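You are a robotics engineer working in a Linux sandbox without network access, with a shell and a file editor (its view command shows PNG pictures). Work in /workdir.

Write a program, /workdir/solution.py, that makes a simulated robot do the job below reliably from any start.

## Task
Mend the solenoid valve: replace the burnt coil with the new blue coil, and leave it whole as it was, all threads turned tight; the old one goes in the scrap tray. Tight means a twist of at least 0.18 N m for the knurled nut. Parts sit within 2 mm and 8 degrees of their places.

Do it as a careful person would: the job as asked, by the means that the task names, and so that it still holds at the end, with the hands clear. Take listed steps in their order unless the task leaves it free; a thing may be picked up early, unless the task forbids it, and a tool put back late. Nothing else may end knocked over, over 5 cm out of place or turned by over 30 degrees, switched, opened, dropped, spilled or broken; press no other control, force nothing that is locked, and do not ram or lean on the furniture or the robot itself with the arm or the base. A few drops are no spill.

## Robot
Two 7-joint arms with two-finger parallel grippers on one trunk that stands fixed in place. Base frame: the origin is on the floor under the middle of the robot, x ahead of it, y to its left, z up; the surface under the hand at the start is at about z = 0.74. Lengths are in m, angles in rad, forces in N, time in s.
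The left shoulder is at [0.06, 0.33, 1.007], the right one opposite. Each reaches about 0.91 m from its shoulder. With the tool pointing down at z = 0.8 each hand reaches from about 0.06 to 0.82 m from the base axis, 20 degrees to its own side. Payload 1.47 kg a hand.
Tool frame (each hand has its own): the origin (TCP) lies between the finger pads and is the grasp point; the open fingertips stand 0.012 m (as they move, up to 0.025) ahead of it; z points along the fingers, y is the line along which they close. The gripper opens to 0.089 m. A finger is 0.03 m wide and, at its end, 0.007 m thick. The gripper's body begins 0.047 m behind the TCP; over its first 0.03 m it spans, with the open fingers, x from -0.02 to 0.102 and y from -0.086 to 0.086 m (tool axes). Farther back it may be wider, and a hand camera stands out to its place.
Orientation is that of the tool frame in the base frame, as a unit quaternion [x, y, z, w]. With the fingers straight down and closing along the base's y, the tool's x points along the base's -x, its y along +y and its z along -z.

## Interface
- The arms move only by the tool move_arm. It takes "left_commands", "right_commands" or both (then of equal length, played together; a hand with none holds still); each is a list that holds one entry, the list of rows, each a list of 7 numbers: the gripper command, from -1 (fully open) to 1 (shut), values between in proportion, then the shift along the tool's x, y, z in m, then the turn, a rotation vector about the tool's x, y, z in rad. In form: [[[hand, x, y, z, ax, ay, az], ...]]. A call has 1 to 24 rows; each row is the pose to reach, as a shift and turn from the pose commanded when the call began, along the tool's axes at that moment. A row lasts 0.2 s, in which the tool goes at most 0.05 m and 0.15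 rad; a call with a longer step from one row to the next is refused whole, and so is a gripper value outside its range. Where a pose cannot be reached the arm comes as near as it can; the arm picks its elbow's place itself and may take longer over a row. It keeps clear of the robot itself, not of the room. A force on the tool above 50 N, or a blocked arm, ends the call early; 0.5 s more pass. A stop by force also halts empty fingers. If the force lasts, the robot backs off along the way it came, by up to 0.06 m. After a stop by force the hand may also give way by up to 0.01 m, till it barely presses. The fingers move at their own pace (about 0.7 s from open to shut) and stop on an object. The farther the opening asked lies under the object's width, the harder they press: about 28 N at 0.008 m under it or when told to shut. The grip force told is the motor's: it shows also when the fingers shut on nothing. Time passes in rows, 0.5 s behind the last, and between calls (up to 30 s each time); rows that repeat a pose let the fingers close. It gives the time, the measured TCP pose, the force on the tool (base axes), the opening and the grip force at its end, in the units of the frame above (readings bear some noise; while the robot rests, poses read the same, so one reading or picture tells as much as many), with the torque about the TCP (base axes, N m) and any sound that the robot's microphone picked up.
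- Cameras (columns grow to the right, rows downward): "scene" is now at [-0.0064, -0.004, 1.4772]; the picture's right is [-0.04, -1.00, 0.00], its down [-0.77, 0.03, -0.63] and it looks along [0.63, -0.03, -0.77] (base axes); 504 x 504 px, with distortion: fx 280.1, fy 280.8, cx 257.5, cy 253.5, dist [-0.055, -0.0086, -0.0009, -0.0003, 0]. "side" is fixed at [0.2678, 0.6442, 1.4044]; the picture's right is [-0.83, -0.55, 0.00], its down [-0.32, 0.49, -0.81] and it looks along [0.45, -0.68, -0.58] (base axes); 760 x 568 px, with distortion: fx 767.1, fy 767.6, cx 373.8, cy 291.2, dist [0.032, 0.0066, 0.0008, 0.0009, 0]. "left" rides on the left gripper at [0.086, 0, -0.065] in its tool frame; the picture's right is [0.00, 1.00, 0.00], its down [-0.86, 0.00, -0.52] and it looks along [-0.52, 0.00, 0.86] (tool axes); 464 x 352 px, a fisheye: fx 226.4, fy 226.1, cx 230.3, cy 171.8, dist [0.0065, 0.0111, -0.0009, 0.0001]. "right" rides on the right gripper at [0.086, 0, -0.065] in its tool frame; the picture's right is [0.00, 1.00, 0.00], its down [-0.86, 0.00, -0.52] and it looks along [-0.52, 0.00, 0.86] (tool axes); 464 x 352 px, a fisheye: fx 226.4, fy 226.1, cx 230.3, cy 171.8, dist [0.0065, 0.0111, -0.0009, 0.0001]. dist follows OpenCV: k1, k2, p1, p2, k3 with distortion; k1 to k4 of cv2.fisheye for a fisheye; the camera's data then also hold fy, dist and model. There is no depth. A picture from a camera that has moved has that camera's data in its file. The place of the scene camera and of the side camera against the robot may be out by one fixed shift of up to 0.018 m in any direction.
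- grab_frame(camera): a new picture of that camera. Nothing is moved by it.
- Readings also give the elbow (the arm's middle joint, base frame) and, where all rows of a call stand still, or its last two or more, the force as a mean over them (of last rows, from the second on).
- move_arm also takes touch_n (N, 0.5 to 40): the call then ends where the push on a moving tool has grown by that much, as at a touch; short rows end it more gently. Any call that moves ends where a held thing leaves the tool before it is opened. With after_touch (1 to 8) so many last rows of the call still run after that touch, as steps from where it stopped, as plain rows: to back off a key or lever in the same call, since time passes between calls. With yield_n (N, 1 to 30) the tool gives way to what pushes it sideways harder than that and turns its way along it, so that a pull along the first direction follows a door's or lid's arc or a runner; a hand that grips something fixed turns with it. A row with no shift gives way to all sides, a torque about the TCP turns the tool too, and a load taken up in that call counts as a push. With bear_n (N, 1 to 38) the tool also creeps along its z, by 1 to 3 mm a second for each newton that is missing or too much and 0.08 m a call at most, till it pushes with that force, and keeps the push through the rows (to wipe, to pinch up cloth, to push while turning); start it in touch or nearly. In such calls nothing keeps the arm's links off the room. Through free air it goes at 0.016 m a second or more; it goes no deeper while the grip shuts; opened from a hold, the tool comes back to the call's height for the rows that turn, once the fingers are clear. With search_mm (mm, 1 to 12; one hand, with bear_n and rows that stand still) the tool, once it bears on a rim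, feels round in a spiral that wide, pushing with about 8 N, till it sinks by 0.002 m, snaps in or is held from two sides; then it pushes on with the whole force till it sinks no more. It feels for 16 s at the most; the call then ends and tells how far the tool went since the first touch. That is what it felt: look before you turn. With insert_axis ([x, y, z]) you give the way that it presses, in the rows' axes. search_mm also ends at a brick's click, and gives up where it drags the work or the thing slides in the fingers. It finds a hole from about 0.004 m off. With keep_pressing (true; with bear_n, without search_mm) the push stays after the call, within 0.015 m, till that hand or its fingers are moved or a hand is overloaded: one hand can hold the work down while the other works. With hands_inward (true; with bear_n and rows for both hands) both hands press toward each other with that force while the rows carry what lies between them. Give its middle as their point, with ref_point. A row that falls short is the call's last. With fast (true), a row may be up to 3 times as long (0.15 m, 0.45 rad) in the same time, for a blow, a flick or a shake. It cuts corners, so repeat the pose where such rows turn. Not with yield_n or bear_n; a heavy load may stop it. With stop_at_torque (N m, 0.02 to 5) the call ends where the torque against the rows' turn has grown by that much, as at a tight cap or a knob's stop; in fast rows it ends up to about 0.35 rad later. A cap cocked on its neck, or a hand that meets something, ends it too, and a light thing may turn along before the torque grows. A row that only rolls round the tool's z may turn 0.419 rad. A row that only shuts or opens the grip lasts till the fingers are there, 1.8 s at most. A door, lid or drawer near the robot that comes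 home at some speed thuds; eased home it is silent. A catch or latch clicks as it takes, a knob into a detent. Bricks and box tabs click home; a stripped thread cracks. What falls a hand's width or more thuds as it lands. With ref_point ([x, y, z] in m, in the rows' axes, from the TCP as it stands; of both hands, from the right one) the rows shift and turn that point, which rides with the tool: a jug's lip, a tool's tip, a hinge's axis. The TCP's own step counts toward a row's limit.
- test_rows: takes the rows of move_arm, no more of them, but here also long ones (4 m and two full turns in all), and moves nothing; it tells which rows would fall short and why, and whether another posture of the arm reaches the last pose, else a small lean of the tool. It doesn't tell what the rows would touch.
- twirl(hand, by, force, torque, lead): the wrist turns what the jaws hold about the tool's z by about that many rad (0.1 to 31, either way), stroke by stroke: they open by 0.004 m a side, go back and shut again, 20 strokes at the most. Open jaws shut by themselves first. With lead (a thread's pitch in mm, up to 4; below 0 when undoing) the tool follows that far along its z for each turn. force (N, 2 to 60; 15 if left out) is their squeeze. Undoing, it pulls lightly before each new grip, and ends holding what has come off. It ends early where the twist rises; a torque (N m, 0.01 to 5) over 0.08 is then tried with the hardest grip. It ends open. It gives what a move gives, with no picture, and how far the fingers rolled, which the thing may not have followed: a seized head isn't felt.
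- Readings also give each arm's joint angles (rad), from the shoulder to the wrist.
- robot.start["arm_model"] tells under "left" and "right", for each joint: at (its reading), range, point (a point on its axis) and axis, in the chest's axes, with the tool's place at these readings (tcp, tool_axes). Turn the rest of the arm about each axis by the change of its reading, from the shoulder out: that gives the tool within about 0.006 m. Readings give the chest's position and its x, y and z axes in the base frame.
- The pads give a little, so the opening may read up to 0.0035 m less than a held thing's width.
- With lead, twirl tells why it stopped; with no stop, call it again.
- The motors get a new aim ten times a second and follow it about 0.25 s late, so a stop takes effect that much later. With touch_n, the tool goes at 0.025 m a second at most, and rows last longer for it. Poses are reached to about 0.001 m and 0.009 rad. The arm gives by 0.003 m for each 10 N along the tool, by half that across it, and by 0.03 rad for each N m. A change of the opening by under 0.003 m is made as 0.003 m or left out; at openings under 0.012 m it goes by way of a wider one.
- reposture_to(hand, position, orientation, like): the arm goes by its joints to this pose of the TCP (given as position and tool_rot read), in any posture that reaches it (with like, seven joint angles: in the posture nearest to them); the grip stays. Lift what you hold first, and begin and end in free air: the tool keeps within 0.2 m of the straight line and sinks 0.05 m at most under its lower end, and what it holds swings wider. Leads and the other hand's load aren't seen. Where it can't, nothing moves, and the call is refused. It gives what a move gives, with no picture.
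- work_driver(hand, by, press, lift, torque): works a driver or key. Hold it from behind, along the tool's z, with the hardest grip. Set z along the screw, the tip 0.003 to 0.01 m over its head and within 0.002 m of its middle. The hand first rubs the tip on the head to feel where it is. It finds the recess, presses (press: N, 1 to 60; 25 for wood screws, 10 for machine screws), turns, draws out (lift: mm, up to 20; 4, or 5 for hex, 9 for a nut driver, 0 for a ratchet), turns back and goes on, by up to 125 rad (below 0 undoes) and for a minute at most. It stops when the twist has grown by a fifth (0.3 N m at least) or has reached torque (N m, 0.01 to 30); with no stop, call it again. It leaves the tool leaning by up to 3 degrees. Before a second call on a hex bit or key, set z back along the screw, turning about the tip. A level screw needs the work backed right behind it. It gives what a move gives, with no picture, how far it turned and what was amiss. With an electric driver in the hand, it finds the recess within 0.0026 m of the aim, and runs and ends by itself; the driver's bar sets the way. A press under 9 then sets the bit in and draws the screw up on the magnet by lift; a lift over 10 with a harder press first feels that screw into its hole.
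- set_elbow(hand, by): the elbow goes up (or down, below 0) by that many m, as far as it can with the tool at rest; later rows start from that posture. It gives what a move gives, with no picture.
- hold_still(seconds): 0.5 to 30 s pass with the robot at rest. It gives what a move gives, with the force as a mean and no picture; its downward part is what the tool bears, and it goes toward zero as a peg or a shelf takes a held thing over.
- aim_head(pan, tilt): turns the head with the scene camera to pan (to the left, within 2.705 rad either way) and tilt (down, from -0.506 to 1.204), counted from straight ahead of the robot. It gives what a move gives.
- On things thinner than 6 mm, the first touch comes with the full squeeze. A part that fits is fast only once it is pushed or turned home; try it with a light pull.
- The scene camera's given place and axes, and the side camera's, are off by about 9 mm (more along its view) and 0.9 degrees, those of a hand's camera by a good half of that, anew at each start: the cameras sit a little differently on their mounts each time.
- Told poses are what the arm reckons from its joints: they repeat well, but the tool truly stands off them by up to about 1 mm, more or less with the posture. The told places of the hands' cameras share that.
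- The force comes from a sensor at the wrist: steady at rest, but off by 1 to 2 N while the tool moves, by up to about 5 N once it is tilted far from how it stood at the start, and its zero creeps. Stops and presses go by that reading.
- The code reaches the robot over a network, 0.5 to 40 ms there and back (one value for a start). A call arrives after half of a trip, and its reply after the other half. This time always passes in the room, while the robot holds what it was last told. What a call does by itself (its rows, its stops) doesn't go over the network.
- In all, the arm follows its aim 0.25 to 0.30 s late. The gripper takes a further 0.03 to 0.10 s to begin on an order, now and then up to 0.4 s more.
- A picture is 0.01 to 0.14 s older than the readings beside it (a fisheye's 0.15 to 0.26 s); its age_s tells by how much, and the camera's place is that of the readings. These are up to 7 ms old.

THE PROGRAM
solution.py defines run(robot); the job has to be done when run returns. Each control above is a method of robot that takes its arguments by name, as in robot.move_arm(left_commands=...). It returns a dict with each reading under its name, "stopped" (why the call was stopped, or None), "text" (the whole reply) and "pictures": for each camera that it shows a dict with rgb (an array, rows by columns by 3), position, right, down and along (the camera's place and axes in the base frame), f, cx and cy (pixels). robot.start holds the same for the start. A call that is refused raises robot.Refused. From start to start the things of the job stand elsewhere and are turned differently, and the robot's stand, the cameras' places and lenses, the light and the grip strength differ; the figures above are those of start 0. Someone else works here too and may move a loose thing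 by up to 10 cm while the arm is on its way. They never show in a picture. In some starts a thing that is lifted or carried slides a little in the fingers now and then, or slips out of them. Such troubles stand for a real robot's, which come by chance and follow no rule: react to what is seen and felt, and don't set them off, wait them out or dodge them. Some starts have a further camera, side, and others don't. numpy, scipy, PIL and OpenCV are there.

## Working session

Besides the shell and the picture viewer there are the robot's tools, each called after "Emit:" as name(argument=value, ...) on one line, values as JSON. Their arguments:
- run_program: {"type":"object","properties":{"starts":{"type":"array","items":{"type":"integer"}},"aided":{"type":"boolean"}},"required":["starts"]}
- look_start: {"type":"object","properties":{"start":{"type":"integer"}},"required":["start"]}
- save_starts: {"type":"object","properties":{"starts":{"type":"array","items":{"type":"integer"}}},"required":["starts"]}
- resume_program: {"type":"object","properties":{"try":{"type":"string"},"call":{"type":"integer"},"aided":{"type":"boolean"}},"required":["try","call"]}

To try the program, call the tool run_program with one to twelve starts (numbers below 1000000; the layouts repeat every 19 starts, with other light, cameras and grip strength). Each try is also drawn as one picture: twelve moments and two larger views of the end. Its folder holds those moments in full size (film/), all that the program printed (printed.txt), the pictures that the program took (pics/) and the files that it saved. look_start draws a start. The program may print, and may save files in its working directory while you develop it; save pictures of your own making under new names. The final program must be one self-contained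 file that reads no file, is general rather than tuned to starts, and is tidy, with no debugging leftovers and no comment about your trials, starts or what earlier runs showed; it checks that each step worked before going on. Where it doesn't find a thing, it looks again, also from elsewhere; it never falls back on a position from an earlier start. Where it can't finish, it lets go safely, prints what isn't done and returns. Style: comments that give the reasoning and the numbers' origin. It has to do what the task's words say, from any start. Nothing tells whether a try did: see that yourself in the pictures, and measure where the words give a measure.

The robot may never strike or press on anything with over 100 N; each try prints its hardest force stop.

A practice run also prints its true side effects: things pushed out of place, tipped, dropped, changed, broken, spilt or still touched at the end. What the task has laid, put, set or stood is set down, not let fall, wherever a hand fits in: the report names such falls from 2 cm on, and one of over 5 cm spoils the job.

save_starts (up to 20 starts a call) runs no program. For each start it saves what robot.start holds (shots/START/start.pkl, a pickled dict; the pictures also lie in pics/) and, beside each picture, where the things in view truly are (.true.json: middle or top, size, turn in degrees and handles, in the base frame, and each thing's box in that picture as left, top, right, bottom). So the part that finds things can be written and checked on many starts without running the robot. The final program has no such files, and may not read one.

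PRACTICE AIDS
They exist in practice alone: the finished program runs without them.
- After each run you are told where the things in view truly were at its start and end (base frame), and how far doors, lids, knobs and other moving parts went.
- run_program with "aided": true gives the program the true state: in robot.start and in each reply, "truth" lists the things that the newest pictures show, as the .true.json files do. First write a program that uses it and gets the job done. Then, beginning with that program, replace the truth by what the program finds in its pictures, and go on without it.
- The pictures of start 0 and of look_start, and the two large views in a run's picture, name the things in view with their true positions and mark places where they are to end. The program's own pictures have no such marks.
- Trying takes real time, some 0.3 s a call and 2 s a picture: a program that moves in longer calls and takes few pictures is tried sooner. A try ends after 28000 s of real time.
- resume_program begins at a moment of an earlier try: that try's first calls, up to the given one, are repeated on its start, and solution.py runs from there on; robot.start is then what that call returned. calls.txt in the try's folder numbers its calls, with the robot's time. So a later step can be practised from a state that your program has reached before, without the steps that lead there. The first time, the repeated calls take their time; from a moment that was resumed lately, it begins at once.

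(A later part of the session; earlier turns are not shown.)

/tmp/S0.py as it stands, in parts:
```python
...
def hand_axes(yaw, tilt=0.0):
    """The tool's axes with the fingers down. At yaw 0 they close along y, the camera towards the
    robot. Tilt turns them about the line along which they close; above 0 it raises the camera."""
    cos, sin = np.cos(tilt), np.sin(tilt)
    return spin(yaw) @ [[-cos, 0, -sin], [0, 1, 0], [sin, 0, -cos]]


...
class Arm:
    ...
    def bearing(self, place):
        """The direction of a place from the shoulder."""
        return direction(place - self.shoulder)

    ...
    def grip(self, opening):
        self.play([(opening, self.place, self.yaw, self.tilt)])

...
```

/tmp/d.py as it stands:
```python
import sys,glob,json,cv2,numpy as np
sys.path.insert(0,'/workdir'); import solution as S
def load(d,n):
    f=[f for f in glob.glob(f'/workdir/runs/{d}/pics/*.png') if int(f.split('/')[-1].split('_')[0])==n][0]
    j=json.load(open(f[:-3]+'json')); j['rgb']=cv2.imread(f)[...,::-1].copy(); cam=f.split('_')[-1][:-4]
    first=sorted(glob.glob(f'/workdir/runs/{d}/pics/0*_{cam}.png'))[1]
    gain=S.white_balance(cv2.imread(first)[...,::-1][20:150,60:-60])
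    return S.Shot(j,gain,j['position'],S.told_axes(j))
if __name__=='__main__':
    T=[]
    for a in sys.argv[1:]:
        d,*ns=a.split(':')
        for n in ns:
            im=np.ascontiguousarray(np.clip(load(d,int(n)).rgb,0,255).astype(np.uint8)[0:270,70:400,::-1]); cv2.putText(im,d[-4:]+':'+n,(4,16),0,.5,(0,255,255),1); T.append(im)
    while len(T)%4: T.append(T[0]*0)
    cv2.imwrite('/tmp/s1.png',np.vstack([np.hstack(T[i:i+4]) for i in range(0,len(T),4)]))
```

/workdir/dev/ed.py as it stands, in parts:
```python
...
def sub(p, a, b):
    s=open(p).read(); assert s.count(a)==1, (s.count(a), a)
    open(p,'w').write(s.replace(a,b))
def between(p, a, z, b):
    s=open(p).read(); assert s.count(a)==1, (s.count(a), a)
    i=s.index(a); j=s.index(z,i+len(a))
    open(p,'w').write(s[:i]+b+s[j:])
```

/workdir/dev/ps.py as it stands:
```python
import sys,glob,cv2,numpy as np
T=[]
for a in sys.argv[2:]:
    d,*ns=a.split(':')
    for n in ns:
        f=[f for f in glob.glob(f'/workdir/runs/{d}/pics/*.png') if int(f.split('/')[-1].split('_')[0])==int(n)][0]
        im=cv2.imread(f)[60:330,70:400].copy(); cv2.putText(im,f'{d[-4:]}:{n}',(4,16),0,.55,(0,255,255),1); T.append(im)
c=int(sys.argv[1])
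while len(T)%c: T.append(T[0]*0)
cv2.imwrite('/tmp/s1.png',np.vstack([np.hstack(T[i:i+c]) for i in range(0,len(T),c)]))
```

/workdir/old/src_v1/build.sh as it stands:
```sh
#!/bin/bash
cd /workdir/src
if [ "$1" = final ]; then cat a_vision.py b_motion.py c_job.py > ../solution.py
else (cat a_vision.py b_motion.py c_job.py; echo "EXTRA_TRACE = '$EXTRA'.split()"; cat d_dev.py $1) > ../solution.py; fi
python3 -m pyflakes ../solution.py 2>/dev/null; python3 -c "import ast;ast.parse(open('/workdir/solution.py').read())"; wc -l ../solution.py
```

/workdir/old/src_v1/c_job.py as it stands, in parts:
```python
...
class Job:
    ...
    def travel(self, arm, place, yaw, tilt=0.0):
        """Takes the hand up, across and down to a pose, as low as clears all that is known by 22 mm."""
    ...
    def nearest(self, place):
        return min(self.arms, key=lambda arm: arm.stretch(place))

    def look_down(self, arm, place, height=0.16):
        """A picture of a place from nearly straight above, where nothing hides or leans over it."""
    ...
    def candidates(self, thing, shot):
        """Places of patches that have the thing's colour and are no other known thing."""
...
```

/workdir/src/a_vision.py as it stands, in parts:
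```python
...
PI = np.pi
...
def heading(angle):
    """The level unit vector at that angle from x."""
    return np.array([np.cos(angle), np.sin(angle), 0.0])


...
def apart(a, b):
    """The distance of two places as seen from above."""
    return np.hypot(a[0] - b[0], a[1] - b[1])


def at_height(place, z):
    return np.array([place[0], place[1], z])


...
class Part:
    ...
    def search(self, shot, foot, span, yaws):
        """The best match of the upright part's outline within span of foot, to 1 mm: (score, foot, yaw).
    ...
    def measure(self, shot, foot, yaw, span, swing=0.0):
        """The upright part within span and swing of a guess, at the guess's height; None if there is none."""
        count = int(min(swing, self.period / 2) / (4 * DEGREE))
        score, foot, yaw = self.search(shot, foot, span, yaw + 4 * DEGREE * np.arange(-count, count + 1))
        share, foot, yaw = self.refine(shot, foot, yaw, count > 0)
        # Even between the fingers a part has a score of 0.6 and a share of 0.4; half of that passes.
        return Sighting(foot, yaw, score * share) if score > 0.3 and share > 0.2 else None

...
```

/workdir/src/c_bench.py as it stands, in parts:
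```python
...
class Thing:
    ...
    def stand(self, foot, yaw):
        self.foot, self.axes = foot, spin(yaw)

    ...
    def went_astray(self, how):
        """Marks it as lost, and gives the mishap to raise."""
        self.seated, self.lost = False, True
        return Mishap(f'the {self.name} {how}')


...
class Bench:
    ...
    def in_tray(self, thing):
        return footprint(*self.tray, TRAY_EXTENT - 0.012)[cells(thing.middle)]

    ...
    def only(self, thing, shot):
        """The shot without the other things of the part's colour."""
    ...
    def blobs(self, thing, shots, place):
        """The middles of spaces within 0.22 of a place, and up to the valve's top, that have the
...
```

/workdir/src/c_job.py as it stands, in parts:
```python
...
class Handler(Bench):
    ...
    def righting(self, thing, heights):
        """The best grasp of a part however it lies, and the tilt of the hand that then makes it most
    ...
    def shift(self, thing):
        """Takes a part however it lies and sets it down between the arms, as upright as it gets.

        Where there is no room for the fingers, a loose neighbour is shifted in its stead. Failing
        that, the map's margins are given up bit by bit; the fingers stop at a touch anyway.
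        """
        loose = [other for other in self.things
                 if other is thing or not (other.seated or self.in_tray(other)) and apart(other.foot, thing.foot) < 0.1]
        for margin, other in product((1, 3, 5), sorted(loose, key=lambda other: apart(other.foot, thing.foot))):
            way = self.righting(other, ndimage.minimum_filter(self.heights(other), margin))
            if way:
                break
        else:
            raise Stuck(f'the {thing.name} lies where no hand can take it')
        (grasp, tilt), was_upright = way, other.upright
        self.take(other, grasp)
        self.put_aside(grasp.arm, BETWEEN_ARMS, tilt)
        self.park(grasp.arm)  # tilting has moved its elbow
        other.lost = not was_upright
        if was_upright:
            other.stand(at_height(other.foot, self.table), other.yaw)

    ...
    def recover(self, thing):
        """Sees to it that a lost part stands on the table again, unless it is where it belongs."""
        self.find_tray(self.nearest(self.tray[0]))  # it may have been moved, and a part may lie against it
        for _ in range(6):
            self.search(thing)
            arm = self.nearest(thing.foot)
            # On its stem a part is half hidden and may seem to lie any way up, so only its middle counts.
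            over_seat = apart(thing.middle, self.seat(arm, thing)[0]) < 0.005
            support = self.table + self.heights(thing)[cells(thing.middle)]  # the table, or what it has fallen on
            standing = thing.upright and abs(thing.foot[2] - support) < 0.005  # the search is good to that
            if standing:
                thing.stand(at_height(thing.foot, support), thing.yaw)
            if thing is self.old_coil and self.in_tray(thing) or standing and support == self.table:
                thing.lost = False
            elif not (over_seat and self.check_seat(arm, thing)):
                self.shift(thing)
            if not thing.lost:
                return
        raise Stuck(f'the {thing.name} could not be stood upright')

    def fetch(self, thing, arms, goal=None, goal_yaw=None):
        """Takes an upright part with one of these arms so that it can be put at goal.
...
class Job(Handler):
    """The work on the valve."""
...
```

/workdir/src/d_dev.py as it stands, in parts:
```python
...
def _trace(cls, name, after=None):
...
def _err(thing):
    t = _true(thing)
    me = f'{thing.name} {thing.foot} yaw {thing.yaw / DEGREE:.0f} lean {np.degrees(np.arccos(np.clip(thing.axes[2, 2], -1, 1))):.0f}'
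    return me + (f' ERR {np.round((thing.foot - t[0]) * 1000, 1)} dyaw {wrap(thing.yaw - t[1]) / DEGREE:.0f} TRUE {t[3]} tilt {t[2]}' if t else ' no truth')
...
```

View /tmp/s1.png

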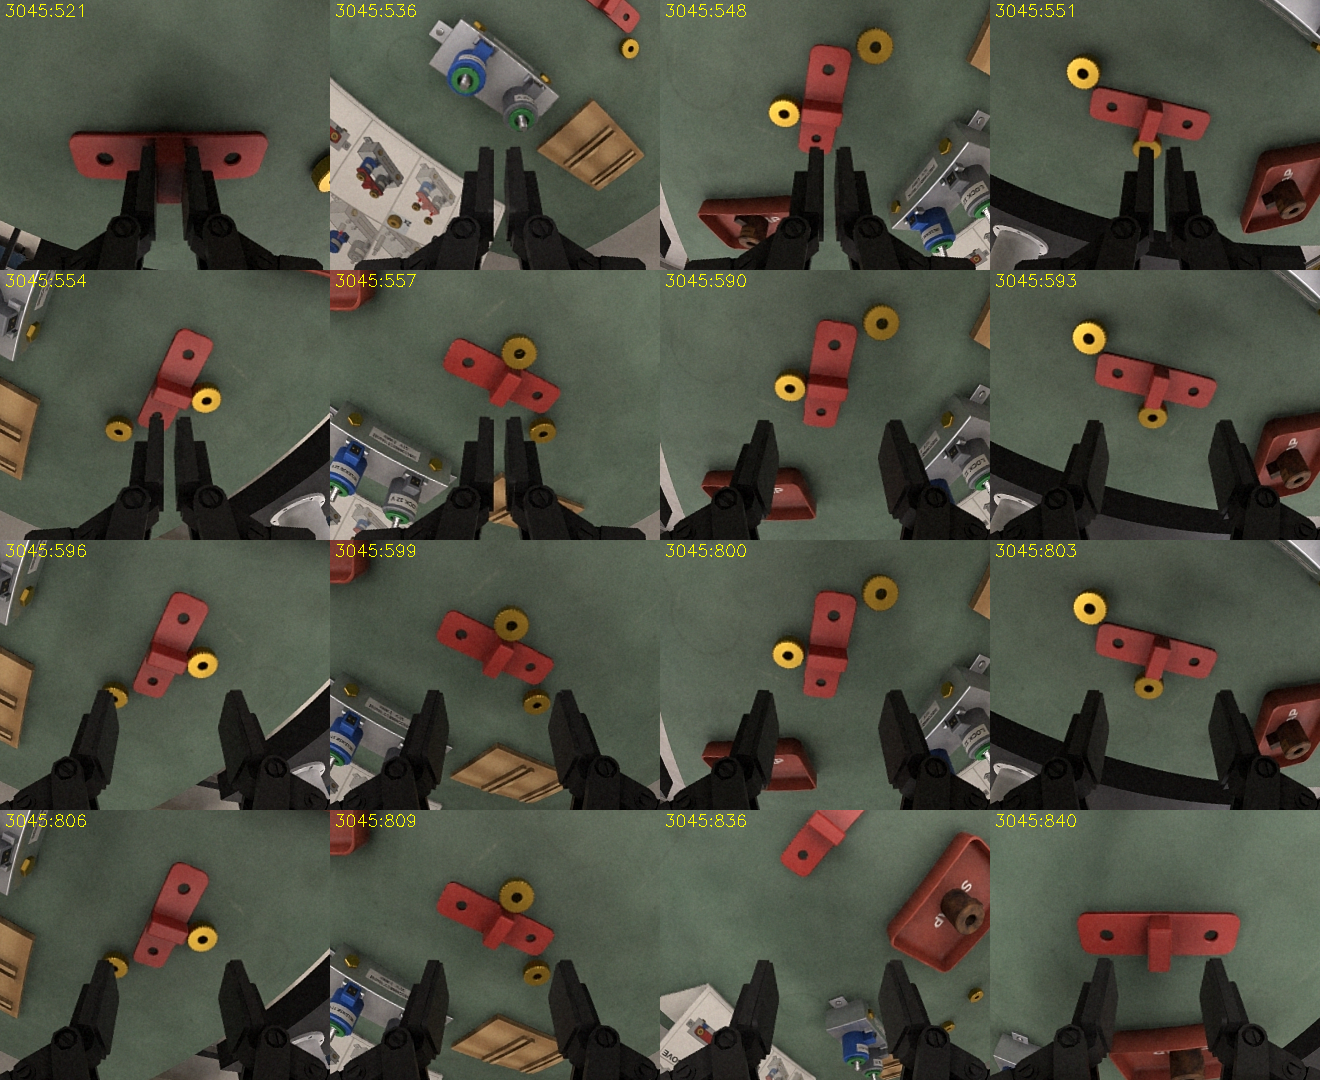

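```bash
cd /workdir; cat src/c_bench.py
```

```text
# ---------------------------------------------------------------------------------- the bench

# The scrap tray as measured: two heights, and half its length and width.
TRAY_FLOOR, TRAY_RIM, TRAY_EXTENT = 0.004, 0.030, np.array([0.075, 0.055])

# A hand camera sees some 0.2 to each side from a search height, so these cover what the arms reach.
LOOKOUTS = [np.array([x, y, 0]) for x, y in ((0.62, 0.1), (0.62, -0.2), (0.42, -0.15), (0.42, 0.15), (0.58, 0.38))]


class Thing:
    """One part of the valve and what is known of its pose."""

    def __init__(self, name, part, shares, level):
        self.name, self.part = name, part
        self.shares, self.level = np.array(shares), level  # its seat: a mix of the stems' places, and a height
        self.foot, self.axes = np.zeros(3), np.eye(3)
        self.seated = False
        self.lost = False  # it may lie anywhere, and any way up
        self.failed = []  # the hand's axes in each failed try to take it where it is
        self.unseen = 0  # how many close looks in a row have not shown it

    @property
    def yaw(self):
        return direction(self.axes[:, 0])

    @property
    def middle(self):
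        return self.foot + self.axes @ self.part.middle

    @property
    def upright(self):
        return self.axes[2, 2] > np.cos(20 * DEGREE)

    def points(self):
        return self.foot + self.part.points @ self.axes.T

    def stand(self, foot, yaw):
        self.foot, self.axes = foot, spin(yaw)

    def turn_over(self):
        """Takes it to lie the other way up, with its first grip where it was."""
        self.foot = self.foot + 2 * self.axes @ self.part.grips[0][0]
        self.axes = self.axes * [1, -1, -1]

    def failures(self, yaw, tilt):
        """How often it was tried in vain with the hand within 25 degrees of this."""
        return sum(np.sum(axes * hand_axes(yaw, tilt)) > 1 + 2 * np.cos(25 * DEGREE) for axes in self.failed)

    def went_astray(self, how):
        """Marks it as lost, and gives the mishap to raise."""
        self.seated, self.lost = False, True
        return Mishap(f'the {self.name} {how}')


def footprint(middle, yaw, extent):
    """The grid's cells that a box covers; extent is half its length and width."""
    along, across, _ = np.moveaxis(np.abs((GRID - at_height(middle, 0)) @ spin(yaw)), -1, 0)
    return (along < extent[0]) & (across < extent[1])


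class Bench:
    """Knows what stands where, finds it with the cameras, and moves the hands over it."""

    def __init__(self, robot):
        self.robot = robot
        self.arms = [Arm(robot, 'left'), Arm(robot, 'right')]
        self.table = 0.74  # as the task gives it, until a touch tells it better
        self.scene_gain, self.scene_shift = None, np.zeros(3)
        self.leaflet, self.valve = np.zeros((2, *GRID.shape[:2]))  # heights of what does not move
        self.bare = np.ones(GRID.shape[:2], bool)  # where the head camera sees nothing but table
        self.middle = self.facing = None  # the valve's place, and the way that its connectors point
        self.tray = None  # its place and yaw
        self.things = []

    def relief(self, things):
        """A map of how high these things stand over the table."""
        heights = np.zeros(GRID.shape[:2])
        for points in map(Thing.points, things):
            np.maximum.at(heights, cells(points), points[:, 2] - self.table)
        return heights

    def heights(self, without=None):
        """A map of how high all stands that is known and in no hand."""
        held = [arm.held for arm in self.arms]
        heights = self.relief([thing for thing in self.things if thing is not without and thing not in held])
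        if self.tray:
            tray = np.where(footprint(*self.tray, TRAY_EXTENT - 0.007), TRAY_FLOOR, TRAY_RIM)
            heights = np.maximum(heights, tray * footprint(*self.tray, TRAY_EXTENT + 0.002))
        return np.max([ndimage.maximum_filter(heights, 3), self.leaflet, self.valve], axis=0)

    def clearance(self, heights, points, place, yaw, tilt=0.0):
        """How far points that ride with the tool are above the map at a pose."""
        points = place + points @ hand_axes(yaw, tilt).T
        return np.min(points[:, 2] - self.table - heights[cells(points)])

    def airspace(self):
        """A map of the heights that a moving hand keeps: 12 mm beside and 15 mm above all that is
        known, and above a coil anywhere, since someone may have moved one."""
        return np.maximum(ndimage.maximum_filter(self.heights(), 11) + 0.015, NEW_COIL.face + 0.008)

    def travel(self, arm, place, yaw, tilt=0.0):
        """Only one arm is over the bench at a time."""
        for other in self.arms:
            if other is not arm:
                self.park(other)
        self.cross(arm, place, yaw, tilt)

    def cross(self, arm, place, yaw, tilt=0.0):
        """Takes the hand across, no higher than the next 6 cm of the way need: the lower a part is
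        carried, the less harm a slip does. On the way the fingers point down.

        The way is cut into legs of about one row, and the height is checked three times a leg.
        """
        start, end = np.r_[arm.place, arm.yaw, arm.tilt], np.r_[place, arm.unwound(place, yaw), tilt]
        corners, way = [start, np.r_[start[:4], 0], np.r_[end[:4], 0], end], [start]
        for a, b in zip(corners, corners[1:]):
            legs = int(np.ceil(max(apart(a, b) / 0.03, np.linalg.norm(b[3:] - a[3:]) / 0.125) - 0.1))
            poses = np.linspace(a, b, 3 * legs + 1)[1:]
            way += [np.r_[arm.within_reach(pose[:3], *pose[3:]), pose[3:]] for pose in poses]
        airspace, points = self.airspace(), arm.points()
        needed = [pose[2] - self.clearance(airspace, points, pose[:3], *pose[3:]) for pose in way]
        stations = []
        for k in range(0, len(way), 3):
            spot = at_height(way[k], max(0 if arm.held else way[k][2], *needed[max(k - 3, 0):k + 7]))
            stations.append(np.r_[arm.within_reach(spot, *way[k][3:]), way[k][3:]])
        arm.follow(stations if np.allclose(stations[-1], end) else stations + [end])

    def park(self, arm):
        """A move by the joints may sag and swerve, so it starts above the leaflet's top and back from it."""
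        if not arm.parked:
            back = arm.place - 0.05 * heading(arm.bearing(arm.place))
            self.cross(arm, arm.within_reach(at_height(back, self.table + 0.28)), arm.yaw)
            arm.park()

    def nearest(self, place):
        """The arm that has to stretch least for a place."""
        return min(self.arms, key=lambda arm: arm.stretch(place))

    # ------------------------------------------------------------------------------ looking

    def lookout(self, arm, airspace, place, height, yaw):
        """The nearest place to one at that height where the hand may be."""
        spot = arm.within_reach(at_height(place, self.table + height))
        return arm.within_reach(spot - min(self.clearance(airspace, arm.points(), spot, yaw), 0) * UP)

    def look_down(self, arm, place, height=0.16):
        """A picture of a place from nearly straight above, where nothing hides or leans over it."""
        airspace, poses = self.airspace(), []
        for yaw in ALL_ROUND:
            wanted = at_height(place + 0.06 * heading(yaw), self.table + height)  # the camera is 86 mm out
            spot = self.lookout(arm, airspace, wanted, height, yaw)
            if arm.reaches(spot, yaw):
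                effort = abs(arm.unwound(spot, yaw) - arm.yaw) + arm.awkwardness(spot, yaw)
                poses.append((100 * np.linalg.norm(spot - wanted) + effort, tuple(spot), yaw))  # 1 cm counts as 1 rad
        _, spot, yaw = min(poses)
        self.travel(arm, np.array(spot), yaw)
        return arm.look()

    def look_round(self, thing, place, height):
        """Pictures from four sides of a place where a part may be."""
        arm, airspace, shots = self.nearest(place), self.airspace(), []
        yaws = arm.bearing(place) + DEGREE * np.linspace(55, 305, 4)  # spread over the wrist's range
        for yaw in yaws if arm.roll(arm.place, arm.yaw) < PI else yaws[::-1]:
            self.travel(arm, self.lookout(arm, airspace, place - 0.02 * heading(yaw), height, yaw), yaw)
            shots.append(self.only(thing, arm.look()))
        return shots

    def overview(self):
        """A picture from the head, with the arms out of the way."""
        for arm in self.arms:
            self.park(arm)
        picture = self.robot.grab_frame(camera='scene')['pictures']['scene']
        pose = picture['position'] + self.scene_shift, told_axes(picture)
        if self.scene_gain is None:  # from the middle of the grid, which is mostly bare table
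            self.scene_gain = white_balance(Shot(picture, 1, *pose).sample(GRID[40:200, 120:400] + self.table * UP))
        return Shot(picture, self.scene_gain, *pose)

    def sweep(self, first=None):
        """Pictures of the whole table, one after the other: from the head, then from the hands."""
        yield first or self.overview()
        for place in LOOKOUTS:
            yield self.look_down(self.nearest(at_height(place, self.table)), place, 0.26)

    # ------------------------------------------------------------------------------ getting to know the bench

    def survey(self):
        """Finds the valve, calibrates both hand cameras on it, and maps it."""
        for arm in self.arms:
            arm.grip(WIDEST)
            arm.park()
        scene = self.overview()
        self.map_table(scene)
        for shot in self.sweep(scene):
            stems = find_nuts(shot, self.table + NUT_TOP)
            if stems is not None:
                break
        else:
            raise Stuck('the valve was not found')
        # Until it is mapped, it counts as a block as high as its nuts.
        self.valve = NUT_TOP * footprint(stems.mean(0), direction(stems[1] - stems[0]), (0.08, 0.04))
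        self.arms.sort(key=lambda arm: arm.stretch(stems.mean(0)))
        arm = self.arms[0]
        snaps = self.learn_camera(arm, stems)
        self.feel_height(arm)
        arm.calibrate(snaps, self.table + NUT_TOP)
        self.learn_camera(self.arms[1], arm.stems)
        self.middle = at_height(arm.stems.mean(0), self.table)
        seen = find_nuts(scene, self.table + NUT_TOP)
        if seen is not None:  # now that the valve's place is known, it shows the head camera's error
            self.scene_shift = at_height(self.middle - seen.mean(0), 0)
        scene.position += self.scene_shift
        self.map_table(scene)
        self.map_valve(arm, [arm.shot(*snap) for snap in snaps])

    def map_table(self, scene):
        """Notes where the table is bare, and where the leaflet stands: a white sheet that faces the
        robot and leans back from a foot line 0.42 long, with bare table in front of it and at its ends."""
        rgb = scene.sample(GRID + self.table * UP)
        white = rgb.min(-1) > 125
        self.bare = scene.matches(rgb, 'table') & ~white
        whiteness = np.float32(white) - self.bare  # 0 where something hides both
        middle, fits = GRID[GRID.shape[0] // 2, GRID.shape[1] // 2], []
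        for yaw in np.arange(-30, 31) * DEGREE:
            sheet = footprint(middle + 0.015 * heading(yaw), yaw, (0.015, 0.21))
            border = footprint(middle, yaw, (0.03, 0.24)) & ~sheet
            pattern = sheet / sheet.sum() - border / border.sum()
            score = cv2.filter2D(whiteness, -1, pattern, borderType=cv2.BORDER_CONSTANT)
            fits.append((score.max(), yaw, GRID[np.unravel_index(score.argmax(), score.shape)]))
        score, yaw, foot = max(fits, key=lambda fit: fit[0])
        # A perfect match scores 2. The sheet rises 1.75 in 1 to 0.27; the margins are for the camera's error.
        depth, aside, _ = np.moveaxis((GRID - foot) @ spin(yaw), -1, 0)
        self.leaflet = np.clip(1.75 * (depth + 0.008), 0, 0.28) * (np.abs(aside) < 0.22 + 0.2 * depth) * (score > 1)

    def learn_camera(self, arm, stems):
        """Looks at the nuts from all round and from two heights, and calibrates the arm's camera.

        A turn of the hand tells the camera's error from the nuts' places; a change of height tells
        a turned camera from a shifted one. Six sightings settle the ten unknowns.
        """
        arm.stems, snaps = stems * [1, 1, 0], []
        high, low = self.table + 0.22, self.table + 0.155
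        for z, roll in (high, 40), (low, 40), (low, 115), (low, 200), (low, 295), (high, 250), (high, 130), (low, 75):
            place = arm.within_reach(at_height(arm.stems.mean(0), z))
            self.travel(arm, place, arm.bearing(place) - arm.inward * roll * DEGREE)
            snaps.append(arm.snap())
            if len(snaps) == 1 and (seen := find_nuts(arm.shot(*snaps[0]), self.table + NUT_TOP)) is not None:
                arm.stems = seen
            agreed = arm.calibrate(snaps, self.table + NUT_TOP)
        if agreed < 6:
            raise Mishap(f'the {arm.side} camera could not be calibrated')
        return snaps

    def nut_yaw(self, arm):
        """The hand's yaw at a nut: the fingers close across the line of the stems."""
        line, place = direction(arm.stems[1] - arm.stems[0]), arm.stems.mean(0)
        return arm.unwound(place, min((line, line + PI), key=lambda yaw: arm.awkwardness(place, yaw)))

    def feel_height(self, arm):
        """Touches the top of a nut, which gives the table's height as this arm reckons it."""
        opening = NUT.width / 2
        place = at_height(min(arm.stems, key=arm.stretch), self.table + NUT_TOP + fingertips(opening) + 0.02)
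        arm.grip(opening)
        self.travel(arm, place, self.nut_yaw(arm))
        arm.settle(place, arm.yaw)
        if not arm.rise(-0.04, 3):
            raise Mishap('the nut is not where it was seen')
        self.table = arm.place[2] - fingertips(opening) - NUT_TOP
        arm.move(place)
        arm.grip(WIDEST)

    def map_valve(self, arm, shots):
        """Tells the burnt coil, and the way that the connectors point, by where it is brownest."""
        def warmth(stem, yaw, distance, z):  # log(red / blue) of a strip, in the shots that face it
            strip = box([distance], np.linspace(-0.005, 0.005, 5), [z])
            points = at_height(stem, self.table + BODY_TOP) + strip @ spin(yaw).T
            facing = [shot for shot in shots if (shot.position - points[2]) @ heading(yaw) > 0.03]
            rgb = np.vstack([shot.sample(points[None])[0] for shot in facing] or [np.ones((1, 3))])
            return np.median(np.log((rgb[:, 0] + 1) / (rgb[:, 2] + 1)))

        line = direction(arm.stems[1] - arm.stems[0])
        sides = line - PI / 2, line + PI / 2
        walls = [sum(warmth(stem, yaw, 0.0195, 0.024) for yaw in sides) for stem in arm.stems]
        if np.ptp(walls) < 0.15:  # grey has a warmth of 0, and brown by its ranges at least 0.11 on each side
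            raise Mishap('neither coil looks burnt')
        burnt, sound = np.eye(2)[np.argsort(walls)[::-1]]
        self.facing = max(sides, key=lambda yaw: warmth(burnt @ arm.stems, yaw, 0.028, 0.019))
        mounting = 0.012 * footprint(self.middle, self.facing, (0.015, 0.105))
        body = BODY_TOP * footprint(self.middle + 0.005 * heading(self.facing), self.facing, (0.036, 0.08))
        studs = [STUD_TOP * footprint(stem, 0, (0.007, 0.007)) for stem in arm.stems]
        self.valve = np.max([mounting, body, *studs], axis=0)
        self.nuts = [Thing('nut', NUT, shares, NUT_SEAT) for shares in np.eye(2)]
        self.bridge = Thing('bridge', BRIDGE, (0.5, 0.5), BRIDGE_SEAT)
        self.ring = Thing('seal ring', RING, burnt, RING_SEAT)
        self.old_coil = Thing('burnt coil', OLD_COIL, burnt, BODY_TOP)
        self.new_coil = Thing('new coil', NEW_COIL, burnt, BODY_TOP)
        self.things = [*self.nuts, self.bridge, self.ring, self.old_coil,
                       Thing('other coil', OLD_COIL, sound, BODY_TOP), Thing('other ring', RING, sound, RING_SEAT)]
        for thing in self.things:
            thing.stand(*self.seat(arm, thing))
            thing.seated = True

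    def seat(self, arm, thing):
        """The foot and yaw that a part has on the valve, as this arm reckons them."""
        across = direction(arm.stems[1] - arm.stems[0]) + PI / 2
        yaw = across - PI / 2 if thing.part is BRIDGE else across + PI * (np.cos(across - self.facing) < 0)
        return at_height(thing.shares @ arm.stems, self.table + thing.level), yaw

    def find_tray(self, arm=None):
        """Finds the scrap tray, the only red patch of its size; with an arm, from above by its camera."""
        def seen_in(shot):  # True if it is seen whole; the bridge's plate has less than 0.004 square m
            patches = shot.patches('red', self.table + 0.8 * TRAY_RIM, 0.006)
            if patches:
                self.tray = patches[0][0], patches[0][2]
            return patches and patches[0][1] > 0.85 * 4 * np.prod(TRAY_EXTENT)

        if arm and any(seen_in(self.look_down(arm, self.tray[0], 0.22)) for _ in range(3)):
            return
        if not any(seen_in(shot) for shot in self.sweep()):
            raise Stuck('the scrap tray was not found')

    def in_tray(self, thing):
        return footprint(*self.tray, TRAY_EXTENT - 0.012)[cells(thing.middle)]

    # ------------------------------------------------------------------------------ finding a part

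    def only(self, thing, shot):
        """The shot without the other things of the part's colour."""
        for other in self.things:
            if other is not thing and other.part.colour == thing.part.colour and not other.lost:
                shot.blot(other.points())
        if thing.part is BRIDGE:
            tray = box(*np.linspace(-TRAY_EXTENT, TRAY_EXTENT, 7).T, (0, TRAY_RIM))
            shot.blot(at_height(self.tray[0], self.table) + tray @ spin(self.tray[1]).T)
        return shot

    def candidates(self, thing, shot):
        """Places on the table where one picture shows a patch that may be the part, nearest first.
        The leaflet's drawings of it do not count."""
        size = np.prod(np.ptp(thing.part.points[:, :2], axis=0))
        patches = shot.patches(thing.part.colour, self.table + thing.part.face, 0.15 * size)
        places = [at_height(place, self.table) for place, area, _ in patches
                  if area < 3 * size and self.leaflet[cells(place)] < 0.03]
        return sorted(places, key=lambda place: apart(place, thing.foot))

    def locate(self, thing, arm):
        """Measures a part that stands on the table, from right above it. Someone may have moved it."""
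        for _ in range(3):
            shot = self.only(thing, self.look_down(arm, thing.foot))
            guesses = [(thing.foot, 0.008)] + [(place, 0.025) for place in self.candidates(thing, shot)[:3]]
            sightings = (thing.part.measure(shot, guess, thing.yaw, span, PI) for guess, span in guesses)
            seen = max(filter(None, sightings), key=lambda seen: seen.quality, default=None)
            if not seen:
                raise thing.went_astray('is not where it was left')
            moved = apart(seen.foot, thing.foot)
            thing.stand(seen.foot, seen.yaw)
            if moved < 0.03:  # else the camera was not above it
                return

    def blobs(self, thing, shots, place):
        """The middles of spaces within 0.22 of a place, and up to the valve's top, that have the
        part's colour from at least three sides; nearest first."""
        window = tuple(slice(max(index - 90, 0), index + 90) for index in cells(place))
        space = GRID[window] + UP * (self.table + np.arange(0.003, 0.125, 0.005))[:, None, None, None]
        votes = sum(np.array([shot.matches(shot.sample(layer), thing.part.colour) for layer in space], int)
                    for shot in shots)
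        labels, _ = ndimage.label((votes >= 3) & (self.leaflet[window] < 0.03))
        least = 0.1 * len(thing.part.points)  # near half its volume, since a cell holds four of its points
        masks = [labels == k for k in np.flatnonzero(np.bincount(labels.ravel()) > least)[1:]]
        weights = np.where(votes > 3, 1.1, 0.1)  # what only three sides show is mostly a trail behind it
        middles = [np.average(space[mask], axis=0, weights=weights[mask]) for mask in masks]
        return sorted(middles, key=lambda middle: apart(middle, place))

    def search(self, thing):
        """Finds a lost part and how it lies: first round where it was lost, then all over the table."""
        for place in (thing.foot, *LOOKOUTS):
            place = at_height(place, self.table)
            for middle in self.blobs(thing, self.look_round(thing, place, 0.22), place)[:3]:
                shots = self.look_round(thing, middle, middle[2] - self.table + 0.1)
                overlap, foot, axes = thing.part.find_pose(shots, middle)
                if overlap > 0.55:  # a part in full view has 0.85; the rest allows for a third being hidden
                    thing.foot, thing.axes = foot, axes
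                    return self.tell_sides(thing, shots)
        raise Stuck(f'the {thing.name} was not found')

    def tell_sides(self, thing, shots):
        """A flat nut or ring has the same outline either way up, and on red a nut may even seem to
        lie on its side. For the ring it does not matter; of the nut, the edges tell how it lies.

        Upright, its top's edges fit with a quality of 0.4 or more, three times as well as its
        underside's. Upside down, both fit alike, at 0.2 or more. On its side, neither reaches 0.1.
        """
        if thing.part is RING and thing.axes[2, 2] < 0 or thing.part is NUT and thing.axes[2, 2] < -0.8:
            thing.turn_over()
        if thing.part is NUT:
            top, underside = (part.measure_all_round(shots, thing.middle - NUT.face / 2 * UP)
                              for part in (NUT, UPTURNED_NUT))
            if top.quality > max(2 * underside.quality, 0.15):
                thing.stand(top.foot, 0.0)
            elif underside.quality > 0.15:
                thing.foot, thing.axes = underside.foot + NUT.face * UP, np.diag([1.0, -1.0, -1.0])
```

```bash
cd /workdir; ls dev; cat src/build.sh; for f in $(ls -t dev/hook*.py dev/h_*.py 2>/dev/null | head -4); do echo "== $f"; cat $f; done; python3 dev/ps.py 4 059_start3045:470:503:536:539:542:545:870:873
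```

```text
base.py
blind.py
caltest.py
cam.py
colours.py
curve.py
curveplot.py
data.py
drops.py
ed.py
fake.py
flip.py
hv.py
hv2.py
kin.py
leaf.py
lg.sh
lint.py
loose.py
mont.py
mounts.pkl
nooks.py
nutpose.py
ontop.py
ov.py
plot.py
ps.py
ptest.py
pv.py
regress.py
righting.py
s_motion.py
seq.py
sheet.py
slack.py
slides.py
stale.py
state.py
undo.py
upside.py
v0.py
x_hand.py
#!/bin/bash
cd /workdir/src
F="a_vision.py b_motion.py c_bench.py c_job.py"
if [ "$1" = final ]; then cat $F > ../solution.py
else cat $F d_dev.py $1 > ../solution.py; fi
python3 -m pyflakes ../solution.py 2>/dev/null; python3 -c "import ast;ast.parse(open('/workdir/solution.py').read())"; wc -l ../solution.py
```

View /tmp/s1.png

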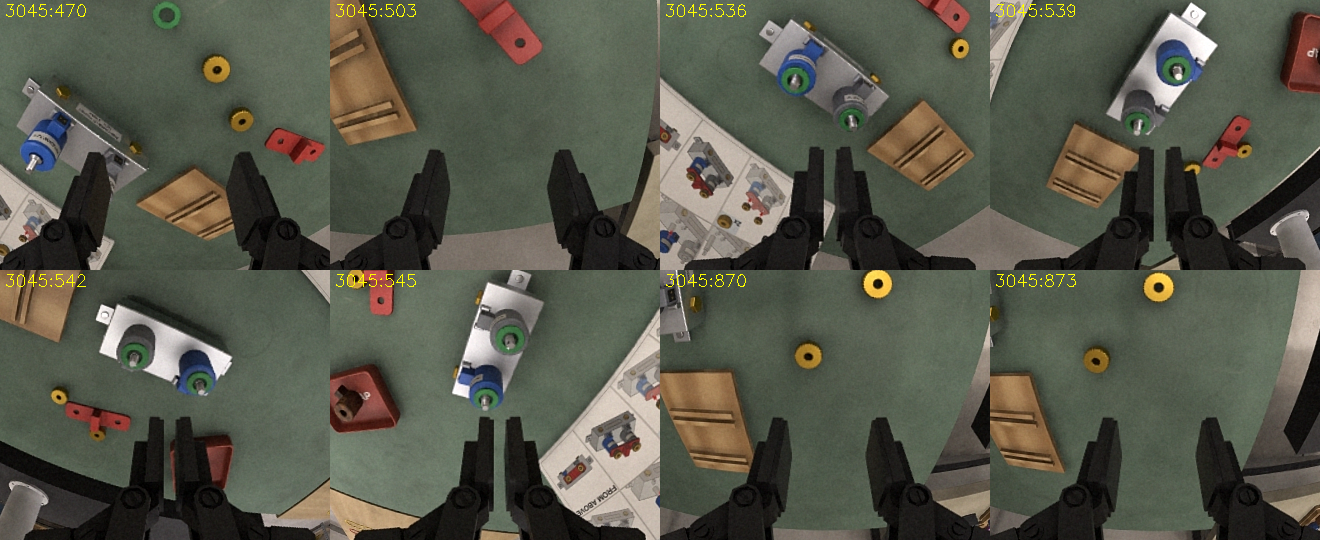

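```bash
cd /workdir; for f in drops ontop stale state nooks; do echo "== $f"; cat dev/$f.py; done; cat dev/ed.py dev/lg.sh; sed -n 515,535p runs/059_start3045/calls.txt >/dev/null; grep -n grab runs/059_start3045/calls.txt | sed -n 28,48p | tr '\n' ' '
```

```text
== drops

# dev only: lets the carried part fall now and then, to practise the recovery
_P = 0.3
_rng = np.random.default_rng()
_play = Arm.play
def _dplay(self, poses, **options):
    names = [f.name for f in traceback.extract_stack()]
    if self.held and 'cross' in names and len(poses) > 2 and _rng.random() < (_P / 2 if 'recover' in names else _P):
        k = int(_rng.integers(0, len(poses) - 1))
        thing, self.held = self.held, None
        _log('DROP', thing.name, 'row', k, 'of', len(poses), poses[k][1])
        try: _play(self, poses[:k] + [(self.held_width + 0.02, *p[1:]) for p in poses[k:k + 3]])
        except Mishap: pass
        thing.foot, thing.axes = self.place + self.axes @ self.offset, self.axes @ self.turn
        raise thing.went_astray('was dropped for practice')
    return _play(self, poses, **options)
Arm.play = _dplay
== ontop


# the ring and a nut are put on the bridge's plate and in the tray, and marked as lost
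_rng = np.random.default_rng()
_steps = Job.steps
def _ontop(self):
    def put(first, where):
        thing = self.ring if first else self.nuts[0]
        if where == 'bridge':
            spot = self.bridge.foot + self.bridge.axes @ [_rng.choice([-1, 1]) * _rng.uniform(0.033, 0.044), _rng.uniform(-0.006, 0.006), 0.005]
            yaw = self.bridge.yaw
        else:
            spot = at_height(self.tray[0], self.table + TRAY_FLOOR) + spin(self.tray[1]) @ [_rng.uniform(-0.04, 0.04), 0, 0]
            yaw = self.tray[1]
        arm = self.fetch(thing, [self.nearest(spot)]).arm
        yaw = min((yaw, yaw + PI), key=lambda y: arm.awkwardness(spot, y))
        ok = self.set_down(arm, spot, yaw)
        print('put', thing.name, where, ok); thing.lost = True
    s, k = _steps(self), bool(_rng.integers(2))
    return s[:7] + [('a', lambda: put(k, 'bridge')), ('b', lambda: put(not k, 'tray'))] + s[7:]
Job.steps = _ontop
== stale

# dev only: the tray is believed to be 4 to 10 cm from where it is; ends after the scrap step
_rng = np.random.default_rng()
_steps = Job.steps
def _stale(self):
    def spoil():
        for _ in range(100):
            shift = _rng.uniform(0.04, 0.10) * heading(_rng.uniform(0, 2 * PI))
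            tray, self.tray = self.tray, None
            clear = not (self.heights() * footprint(tray[0] + shift, tray[1], TRAY_EXTENT)).any()
            self.tray = tray
            if clear: break
        print('belief shifted in the tray\'s axes by', np.round(shift @ spin(tray[1]), 3))
        self.tray = tray[0] + shift, tray[1]
    s = _steps(self)
    return s[:7] + [('spoil', spoil)] + s[7:8]
Job.steps = _stale
== state
import sys,pickle; sys.path.insert(0,'/workdir/src')
import numpy as np
np.set_printoptions(precision=4, suppress=True, linewidth=200)
src=''.join(open('/workdir/src/'+f).read() for f in ('a_vision.py','b_motion.py','c_job.py'))
exec(src)
def load(path):
    saved=pickle.load(open(path,'rb'))
    def full(o):
        if isinstance(o, list): return [full(x) for x in o]
        if isinstance(o, tuple) and isinstance(o[0], str):
            if o[0] == 'Part': return globals()[o[1]]
            x = object.__new__(globals()[o[0]]); x.__dict__.update({k: full(v) for k, v in o[1].items()}); return x
        return o
    j=object.__new__(Job); j.__dict__.update({k: full(v) for k, v in saved['state'].items()})
    j.things = [*j.nuts, j.bridge, j.ring, j.old_coil, j.new_coil]
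    return j
== nooks
from fake import *
import time,sys
from multiprocessing import Pool
S=survey()
E=lambda *a: Rotation.from_euler('ZYX',a,degrees=True).as_matrix()
def one(seed):
    rng=np.random.default_rng(seed); s=seed%19; j,sh,T=job(S[s])
    kind=['nut','ring','coil','bridge'][seed%4]
    t={'nut':j.nuts[0],'ring':j.ring,'coil':j.new_coil,'bridge':j.bridge}[kind]
    j.things=[x for x in j.things if x is t or x.name.startswith('other') or kind=='nut' and x is not j.new_coil or kind=='bridge' and x in (j.ring,j.old_coil) or kind=='ring' and x is j.old_coil]
    poses={'nut':[(0,0),(0,90),(0,180)],'ring':[(0,0)],'coil':[(0,0),(20,90),(20,-90)],'bridge':[(0,0),(0,180),(0,90)]}[kind]
    pose=poses[rng.integers(len(poses))]; t.axes=E(rng.uniform(0,360),*pose); t.seated=False; t.lost=True
    H=ndimage.minimum_filter(j.heights(t),3)
    on=rng.random()<.3 and kind in('nut','ring')
    for _ in range(100000):
        place=j.middle[:2]+rng.uniform(-1,1,2)*(.12,.2); t.foot=np.zeros(3); p=t.points(); t.foot=np.array([*place,.74+.04*on])-at_height(p.mean(0),p[:,2].min()); p=t.points()
        gap=p[:,2]-.74-H[cells(p)]
        near=ndimage.maximum_filter(H,7)[cells(p)].max()>.005+.04*on
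        if gap.min()>-1e-4 and near and (not on or H[cells(p.mean(0))]>.039): break
    r=next((m for m in (1,3,5) if j.righting(t,ndimage.minimum_filter(j.heights(t),m))),None)
    return kind,on,pose,r,s,np.round((place-j.middle[:2])*1000).tolist()
if __name__=='__main__':
    import collections
    with Pool(4) as p: R_=p.map(one,range(160))
    print(collections.Counter((r[0],bool(r[1]),r[3]) for r in R_))
    for r in R_:
        if r[3] is None: print(r)
A,B,C,J,D='/workdir/src/a_vision.py','/workdir/src/b_motion.py','/workdir/src/c_bench.py','/workdir/src/c_job.py','/workdir/src/d_dev.py'
def sub(p, a, b):
    s=open(p).read(); assert s.count(a)==1, (s.count(a), a)
    open(p,'w').write(s.replace(a,b))
def between(p, a, z, b):
    s=open(p).read(); assert s.count(a)==1, (s.count(a), a)
    i=s.index(a); j=s.index(z,i+len(a))
    open(p,'w').write(s[:i]+b+s[j:])
#!/bin/bash
# compact view of a dev log
f=$1; shift
grep -v -e ' cal ' -e '\] plan' -e '\] lift' -e 'force on the tool changed' -e '\] let_go' -e '-> Shot' -e '\] take' -e '-> True $' -e '-> ((dict' -e '-> [LR] $' $f | sed -e 's/  */ /g' -e 's/\b0\.\([0-9]\)/.\1/g' -e 's/^ //' | awk '/^->/{printf " %s",$0; next} {printf "\n%s",$0}' | cut -c1-${W:-230}
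420:420 594.2 s grab_frame 423:423 597.2 s grab_frame 427:427 601.1 s grab_frame 438:438 613.0 s grab_frame 442:442 617.9 s grab_frame 452:452 629.0 s grab_frame 455:455 633.3 s grab_frame 459:459 640.6 s grab_frame 472:472 655.0 s grab_frame 481:481 672.2 s grab_frame 486:486 679.4 s grab_frame 489:489 683.7 s grab_frame 492:492 688.0 s grab_frame 495:495 692.4 s grab_frame 498:498 695.9 s grab_frame 501:501 700.1 s grab_frame 504:504 704.4 s grab_frame 507:507 708.6 s grab_frame 521:521 732.2 s grab_frame 526:526 739.0 s grab_frame 529:529 743.2 s grab_frame 
```

```bash
cd /workdir; mkdir -p old/src_054; cp src/*.py old/src_054/; grep -n "locate(" src/c_*.py; cat > /tmp/e.py <<'E'
from ed import *
between(C, "    def locate(self, thing, arm):", "    def blobs(", '''    def sight(self, thing, arm):
        """Measures a part that stands on the table, from right above it; False if it is not to be seen."""
        for _ in range(3):
            shot = self.only(thing, self.look_down(arm, thing.foot))
            guesses = [(thing.foot, 0.008)] + [(place, 0.025) for place in self.candidates(thing, shot)[:3]]
            sightings = (thing.part.measure(shot, guess, thing.yaw, span, PI) for guess, span in guesses)
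            seen = max(filter(None, sightings), key=lambda seen: seen.quality, default=None)
            if not seen:
                return False
            moved = apart(seen.foot, thing.foot)
            thing.stand(seen.foot, seen.yaw)
            if moved < 0.03:  # else the camera was not above it
                break
        return True

    def locate(self, thing, arm):
        """As sight, for a part that is needed now. Someone may have moved it."""
        if not self.sight(thing, arm):
            raise thing.went_astray('is not where it was left')

    def neighbours(self, thing):
        """The loose parts within a hand's breadth of a part, nearest first."""
        loose = (other for other in self.things if not (other is thing or other.seated or self.in_tray(other)))
        return sorted((other for other in loose if apart(other.foot, thing.foot) < 0.1),
                      key=lambda other: apart(other.foot, thing.foot))

''')
between(J, "        loose = [other for other in self.things", "            way = self.righting(", '''        for margin, other in product((1, 3, 5), [thing, *self.neighbours(thing)]):
''')
sub(J, '''            self.search(thing)
            arm = self.nearest(thing.foot)
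''', '''            self.search(thing)
            arm = self.nearest(thing.foot)
            # It may have knocked its neighbours aside. One that it hides, or that looks like it, is taken to have stayed.
            for other in self.neighbours(thing):
                if not other.lost and other.part is not thing.part:
                    self.sight(other, arm)
''')
E
PYTHONPATH=dev python3 /tmp/e.py; cat > dev/knock.py <<'E'

# dev only: lets the bridge or the new coil fall on another loose part
_rng = np.random.default_rng()
_steps = Job.steps
_done = set()
def _knock(self):
    def drop(key, thing):
        if key in _done: return
        others = [o for o in (*self.nuts, self.ring) if not o.seated and not self.in_tray(o)]
        target = others[_rng.integers(len(others))]
        arm = self.fetch(thing, [self.nearest(target.foot)]).arm
        spot = at_height(target.foot + _rng.uniform(0.005, 0.025) * heading(_rng.uniform(0, 2 * PI)), self.table + 0.052)
        yaw = arm.bearing(spot) + PI + arm.inward * _rng.uniform(0, PI / 2)
        self.travel(arm, spot - hand_axes(yaw) @ arm.offset, yaw)
        _done.add(key); arm.held = None
        arm.grip(arm.held_width + 0.02)
        print('dropped', thing.name, 'on', target.name)
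        raise thing.went_astray('was dropped for practice')
    s = _steps(self)
    return s[:8] + [('a', lambda: drop(0, self.bridge)), ('b', lambda: drop(1, self.bridge)), ('c', lambda: drop(2, self.new_coil))] + s[8:]
Job.steps = _knock
_trace(Job, 'sight', lambda j, t, *a: _err(t))
E
src/build.sh final; python3 dev/lint.py | grep -v "self$"; src/build.sh ../dev/knock.py; grep -n "def shift" -A22 src/c_job.py
```

```text
src/c_bench.py:347:    def locate(self, thing, arm):
src/c_job.py:291:                self.locate(thing, arms[0] if in_reach else self.nearest(thing.foot))
src/c_job.py:486:        self.locate(self.new_coil, self.nearest(self.new_coil.foot))
1691 ../solution.py
long [1359]
1876 ../solution.py
227:    def shift(self, thing):
228-        """Takes a part however it lies and sets it down between the arms, as upright as it gets.
229-
230-        Where there is no room for the fingers, a loose neighbour is shifted in its stead. Failing
231-        that, the map's margins are given up bit by bit; the fingers stop at a touch anyway.
232-        """
233-        for margin, other in product((1, 3, 5), [thing, *self.neighbours(thing)]):
234-            way = self.righting(other, ndimage.minimum_filter(self.heights(other), margin))
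235-            if way:
236-                break
237-        else:
238-            raise Stuck(f'the {thing.name} lies where no hand can take it')
239-        (grasp, tilt), was_upright = way, other.upright
240-        self.take(other, grasp)
241-        self.put_aside(grasp.arm, BETWEEN_ARMS, tilt)
242-        self.park(grasp.arm)  # tilting has moved its elbow
243-        other.lost = not was_upright
244-        if was_upright:
245-            other.stand(at_height(other.foot, self.table), other.yaw)
246-
247-    def check_seat(self, arm, thing):
248-        """Looks whether the part sits on its seat (a nut: anywhere on its stud), and notes that."""
249-        seat, yaw = self.seat(arm, thing)
```

```bash
cd /workdir; cat > /tmp/e.py <<'E'
from ed import *
sub(J, "            # It may have knocked its neighbours aside. One that it hides, or that looks like it, is taken to have stayed.\n",
"            # It may have knocked its neighbours aside. One that it hides, or its twin, keeps its place on the map.\n")
E
PYTHONPATH=dev python3 /tmp/e.py; src/build.sh final; python3 dev/lint.py | grep -v "self$"; src/build.sh ../dev/knock.py
```

```text
1691 ../solution.py
long []
1876 ../solution.py
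```

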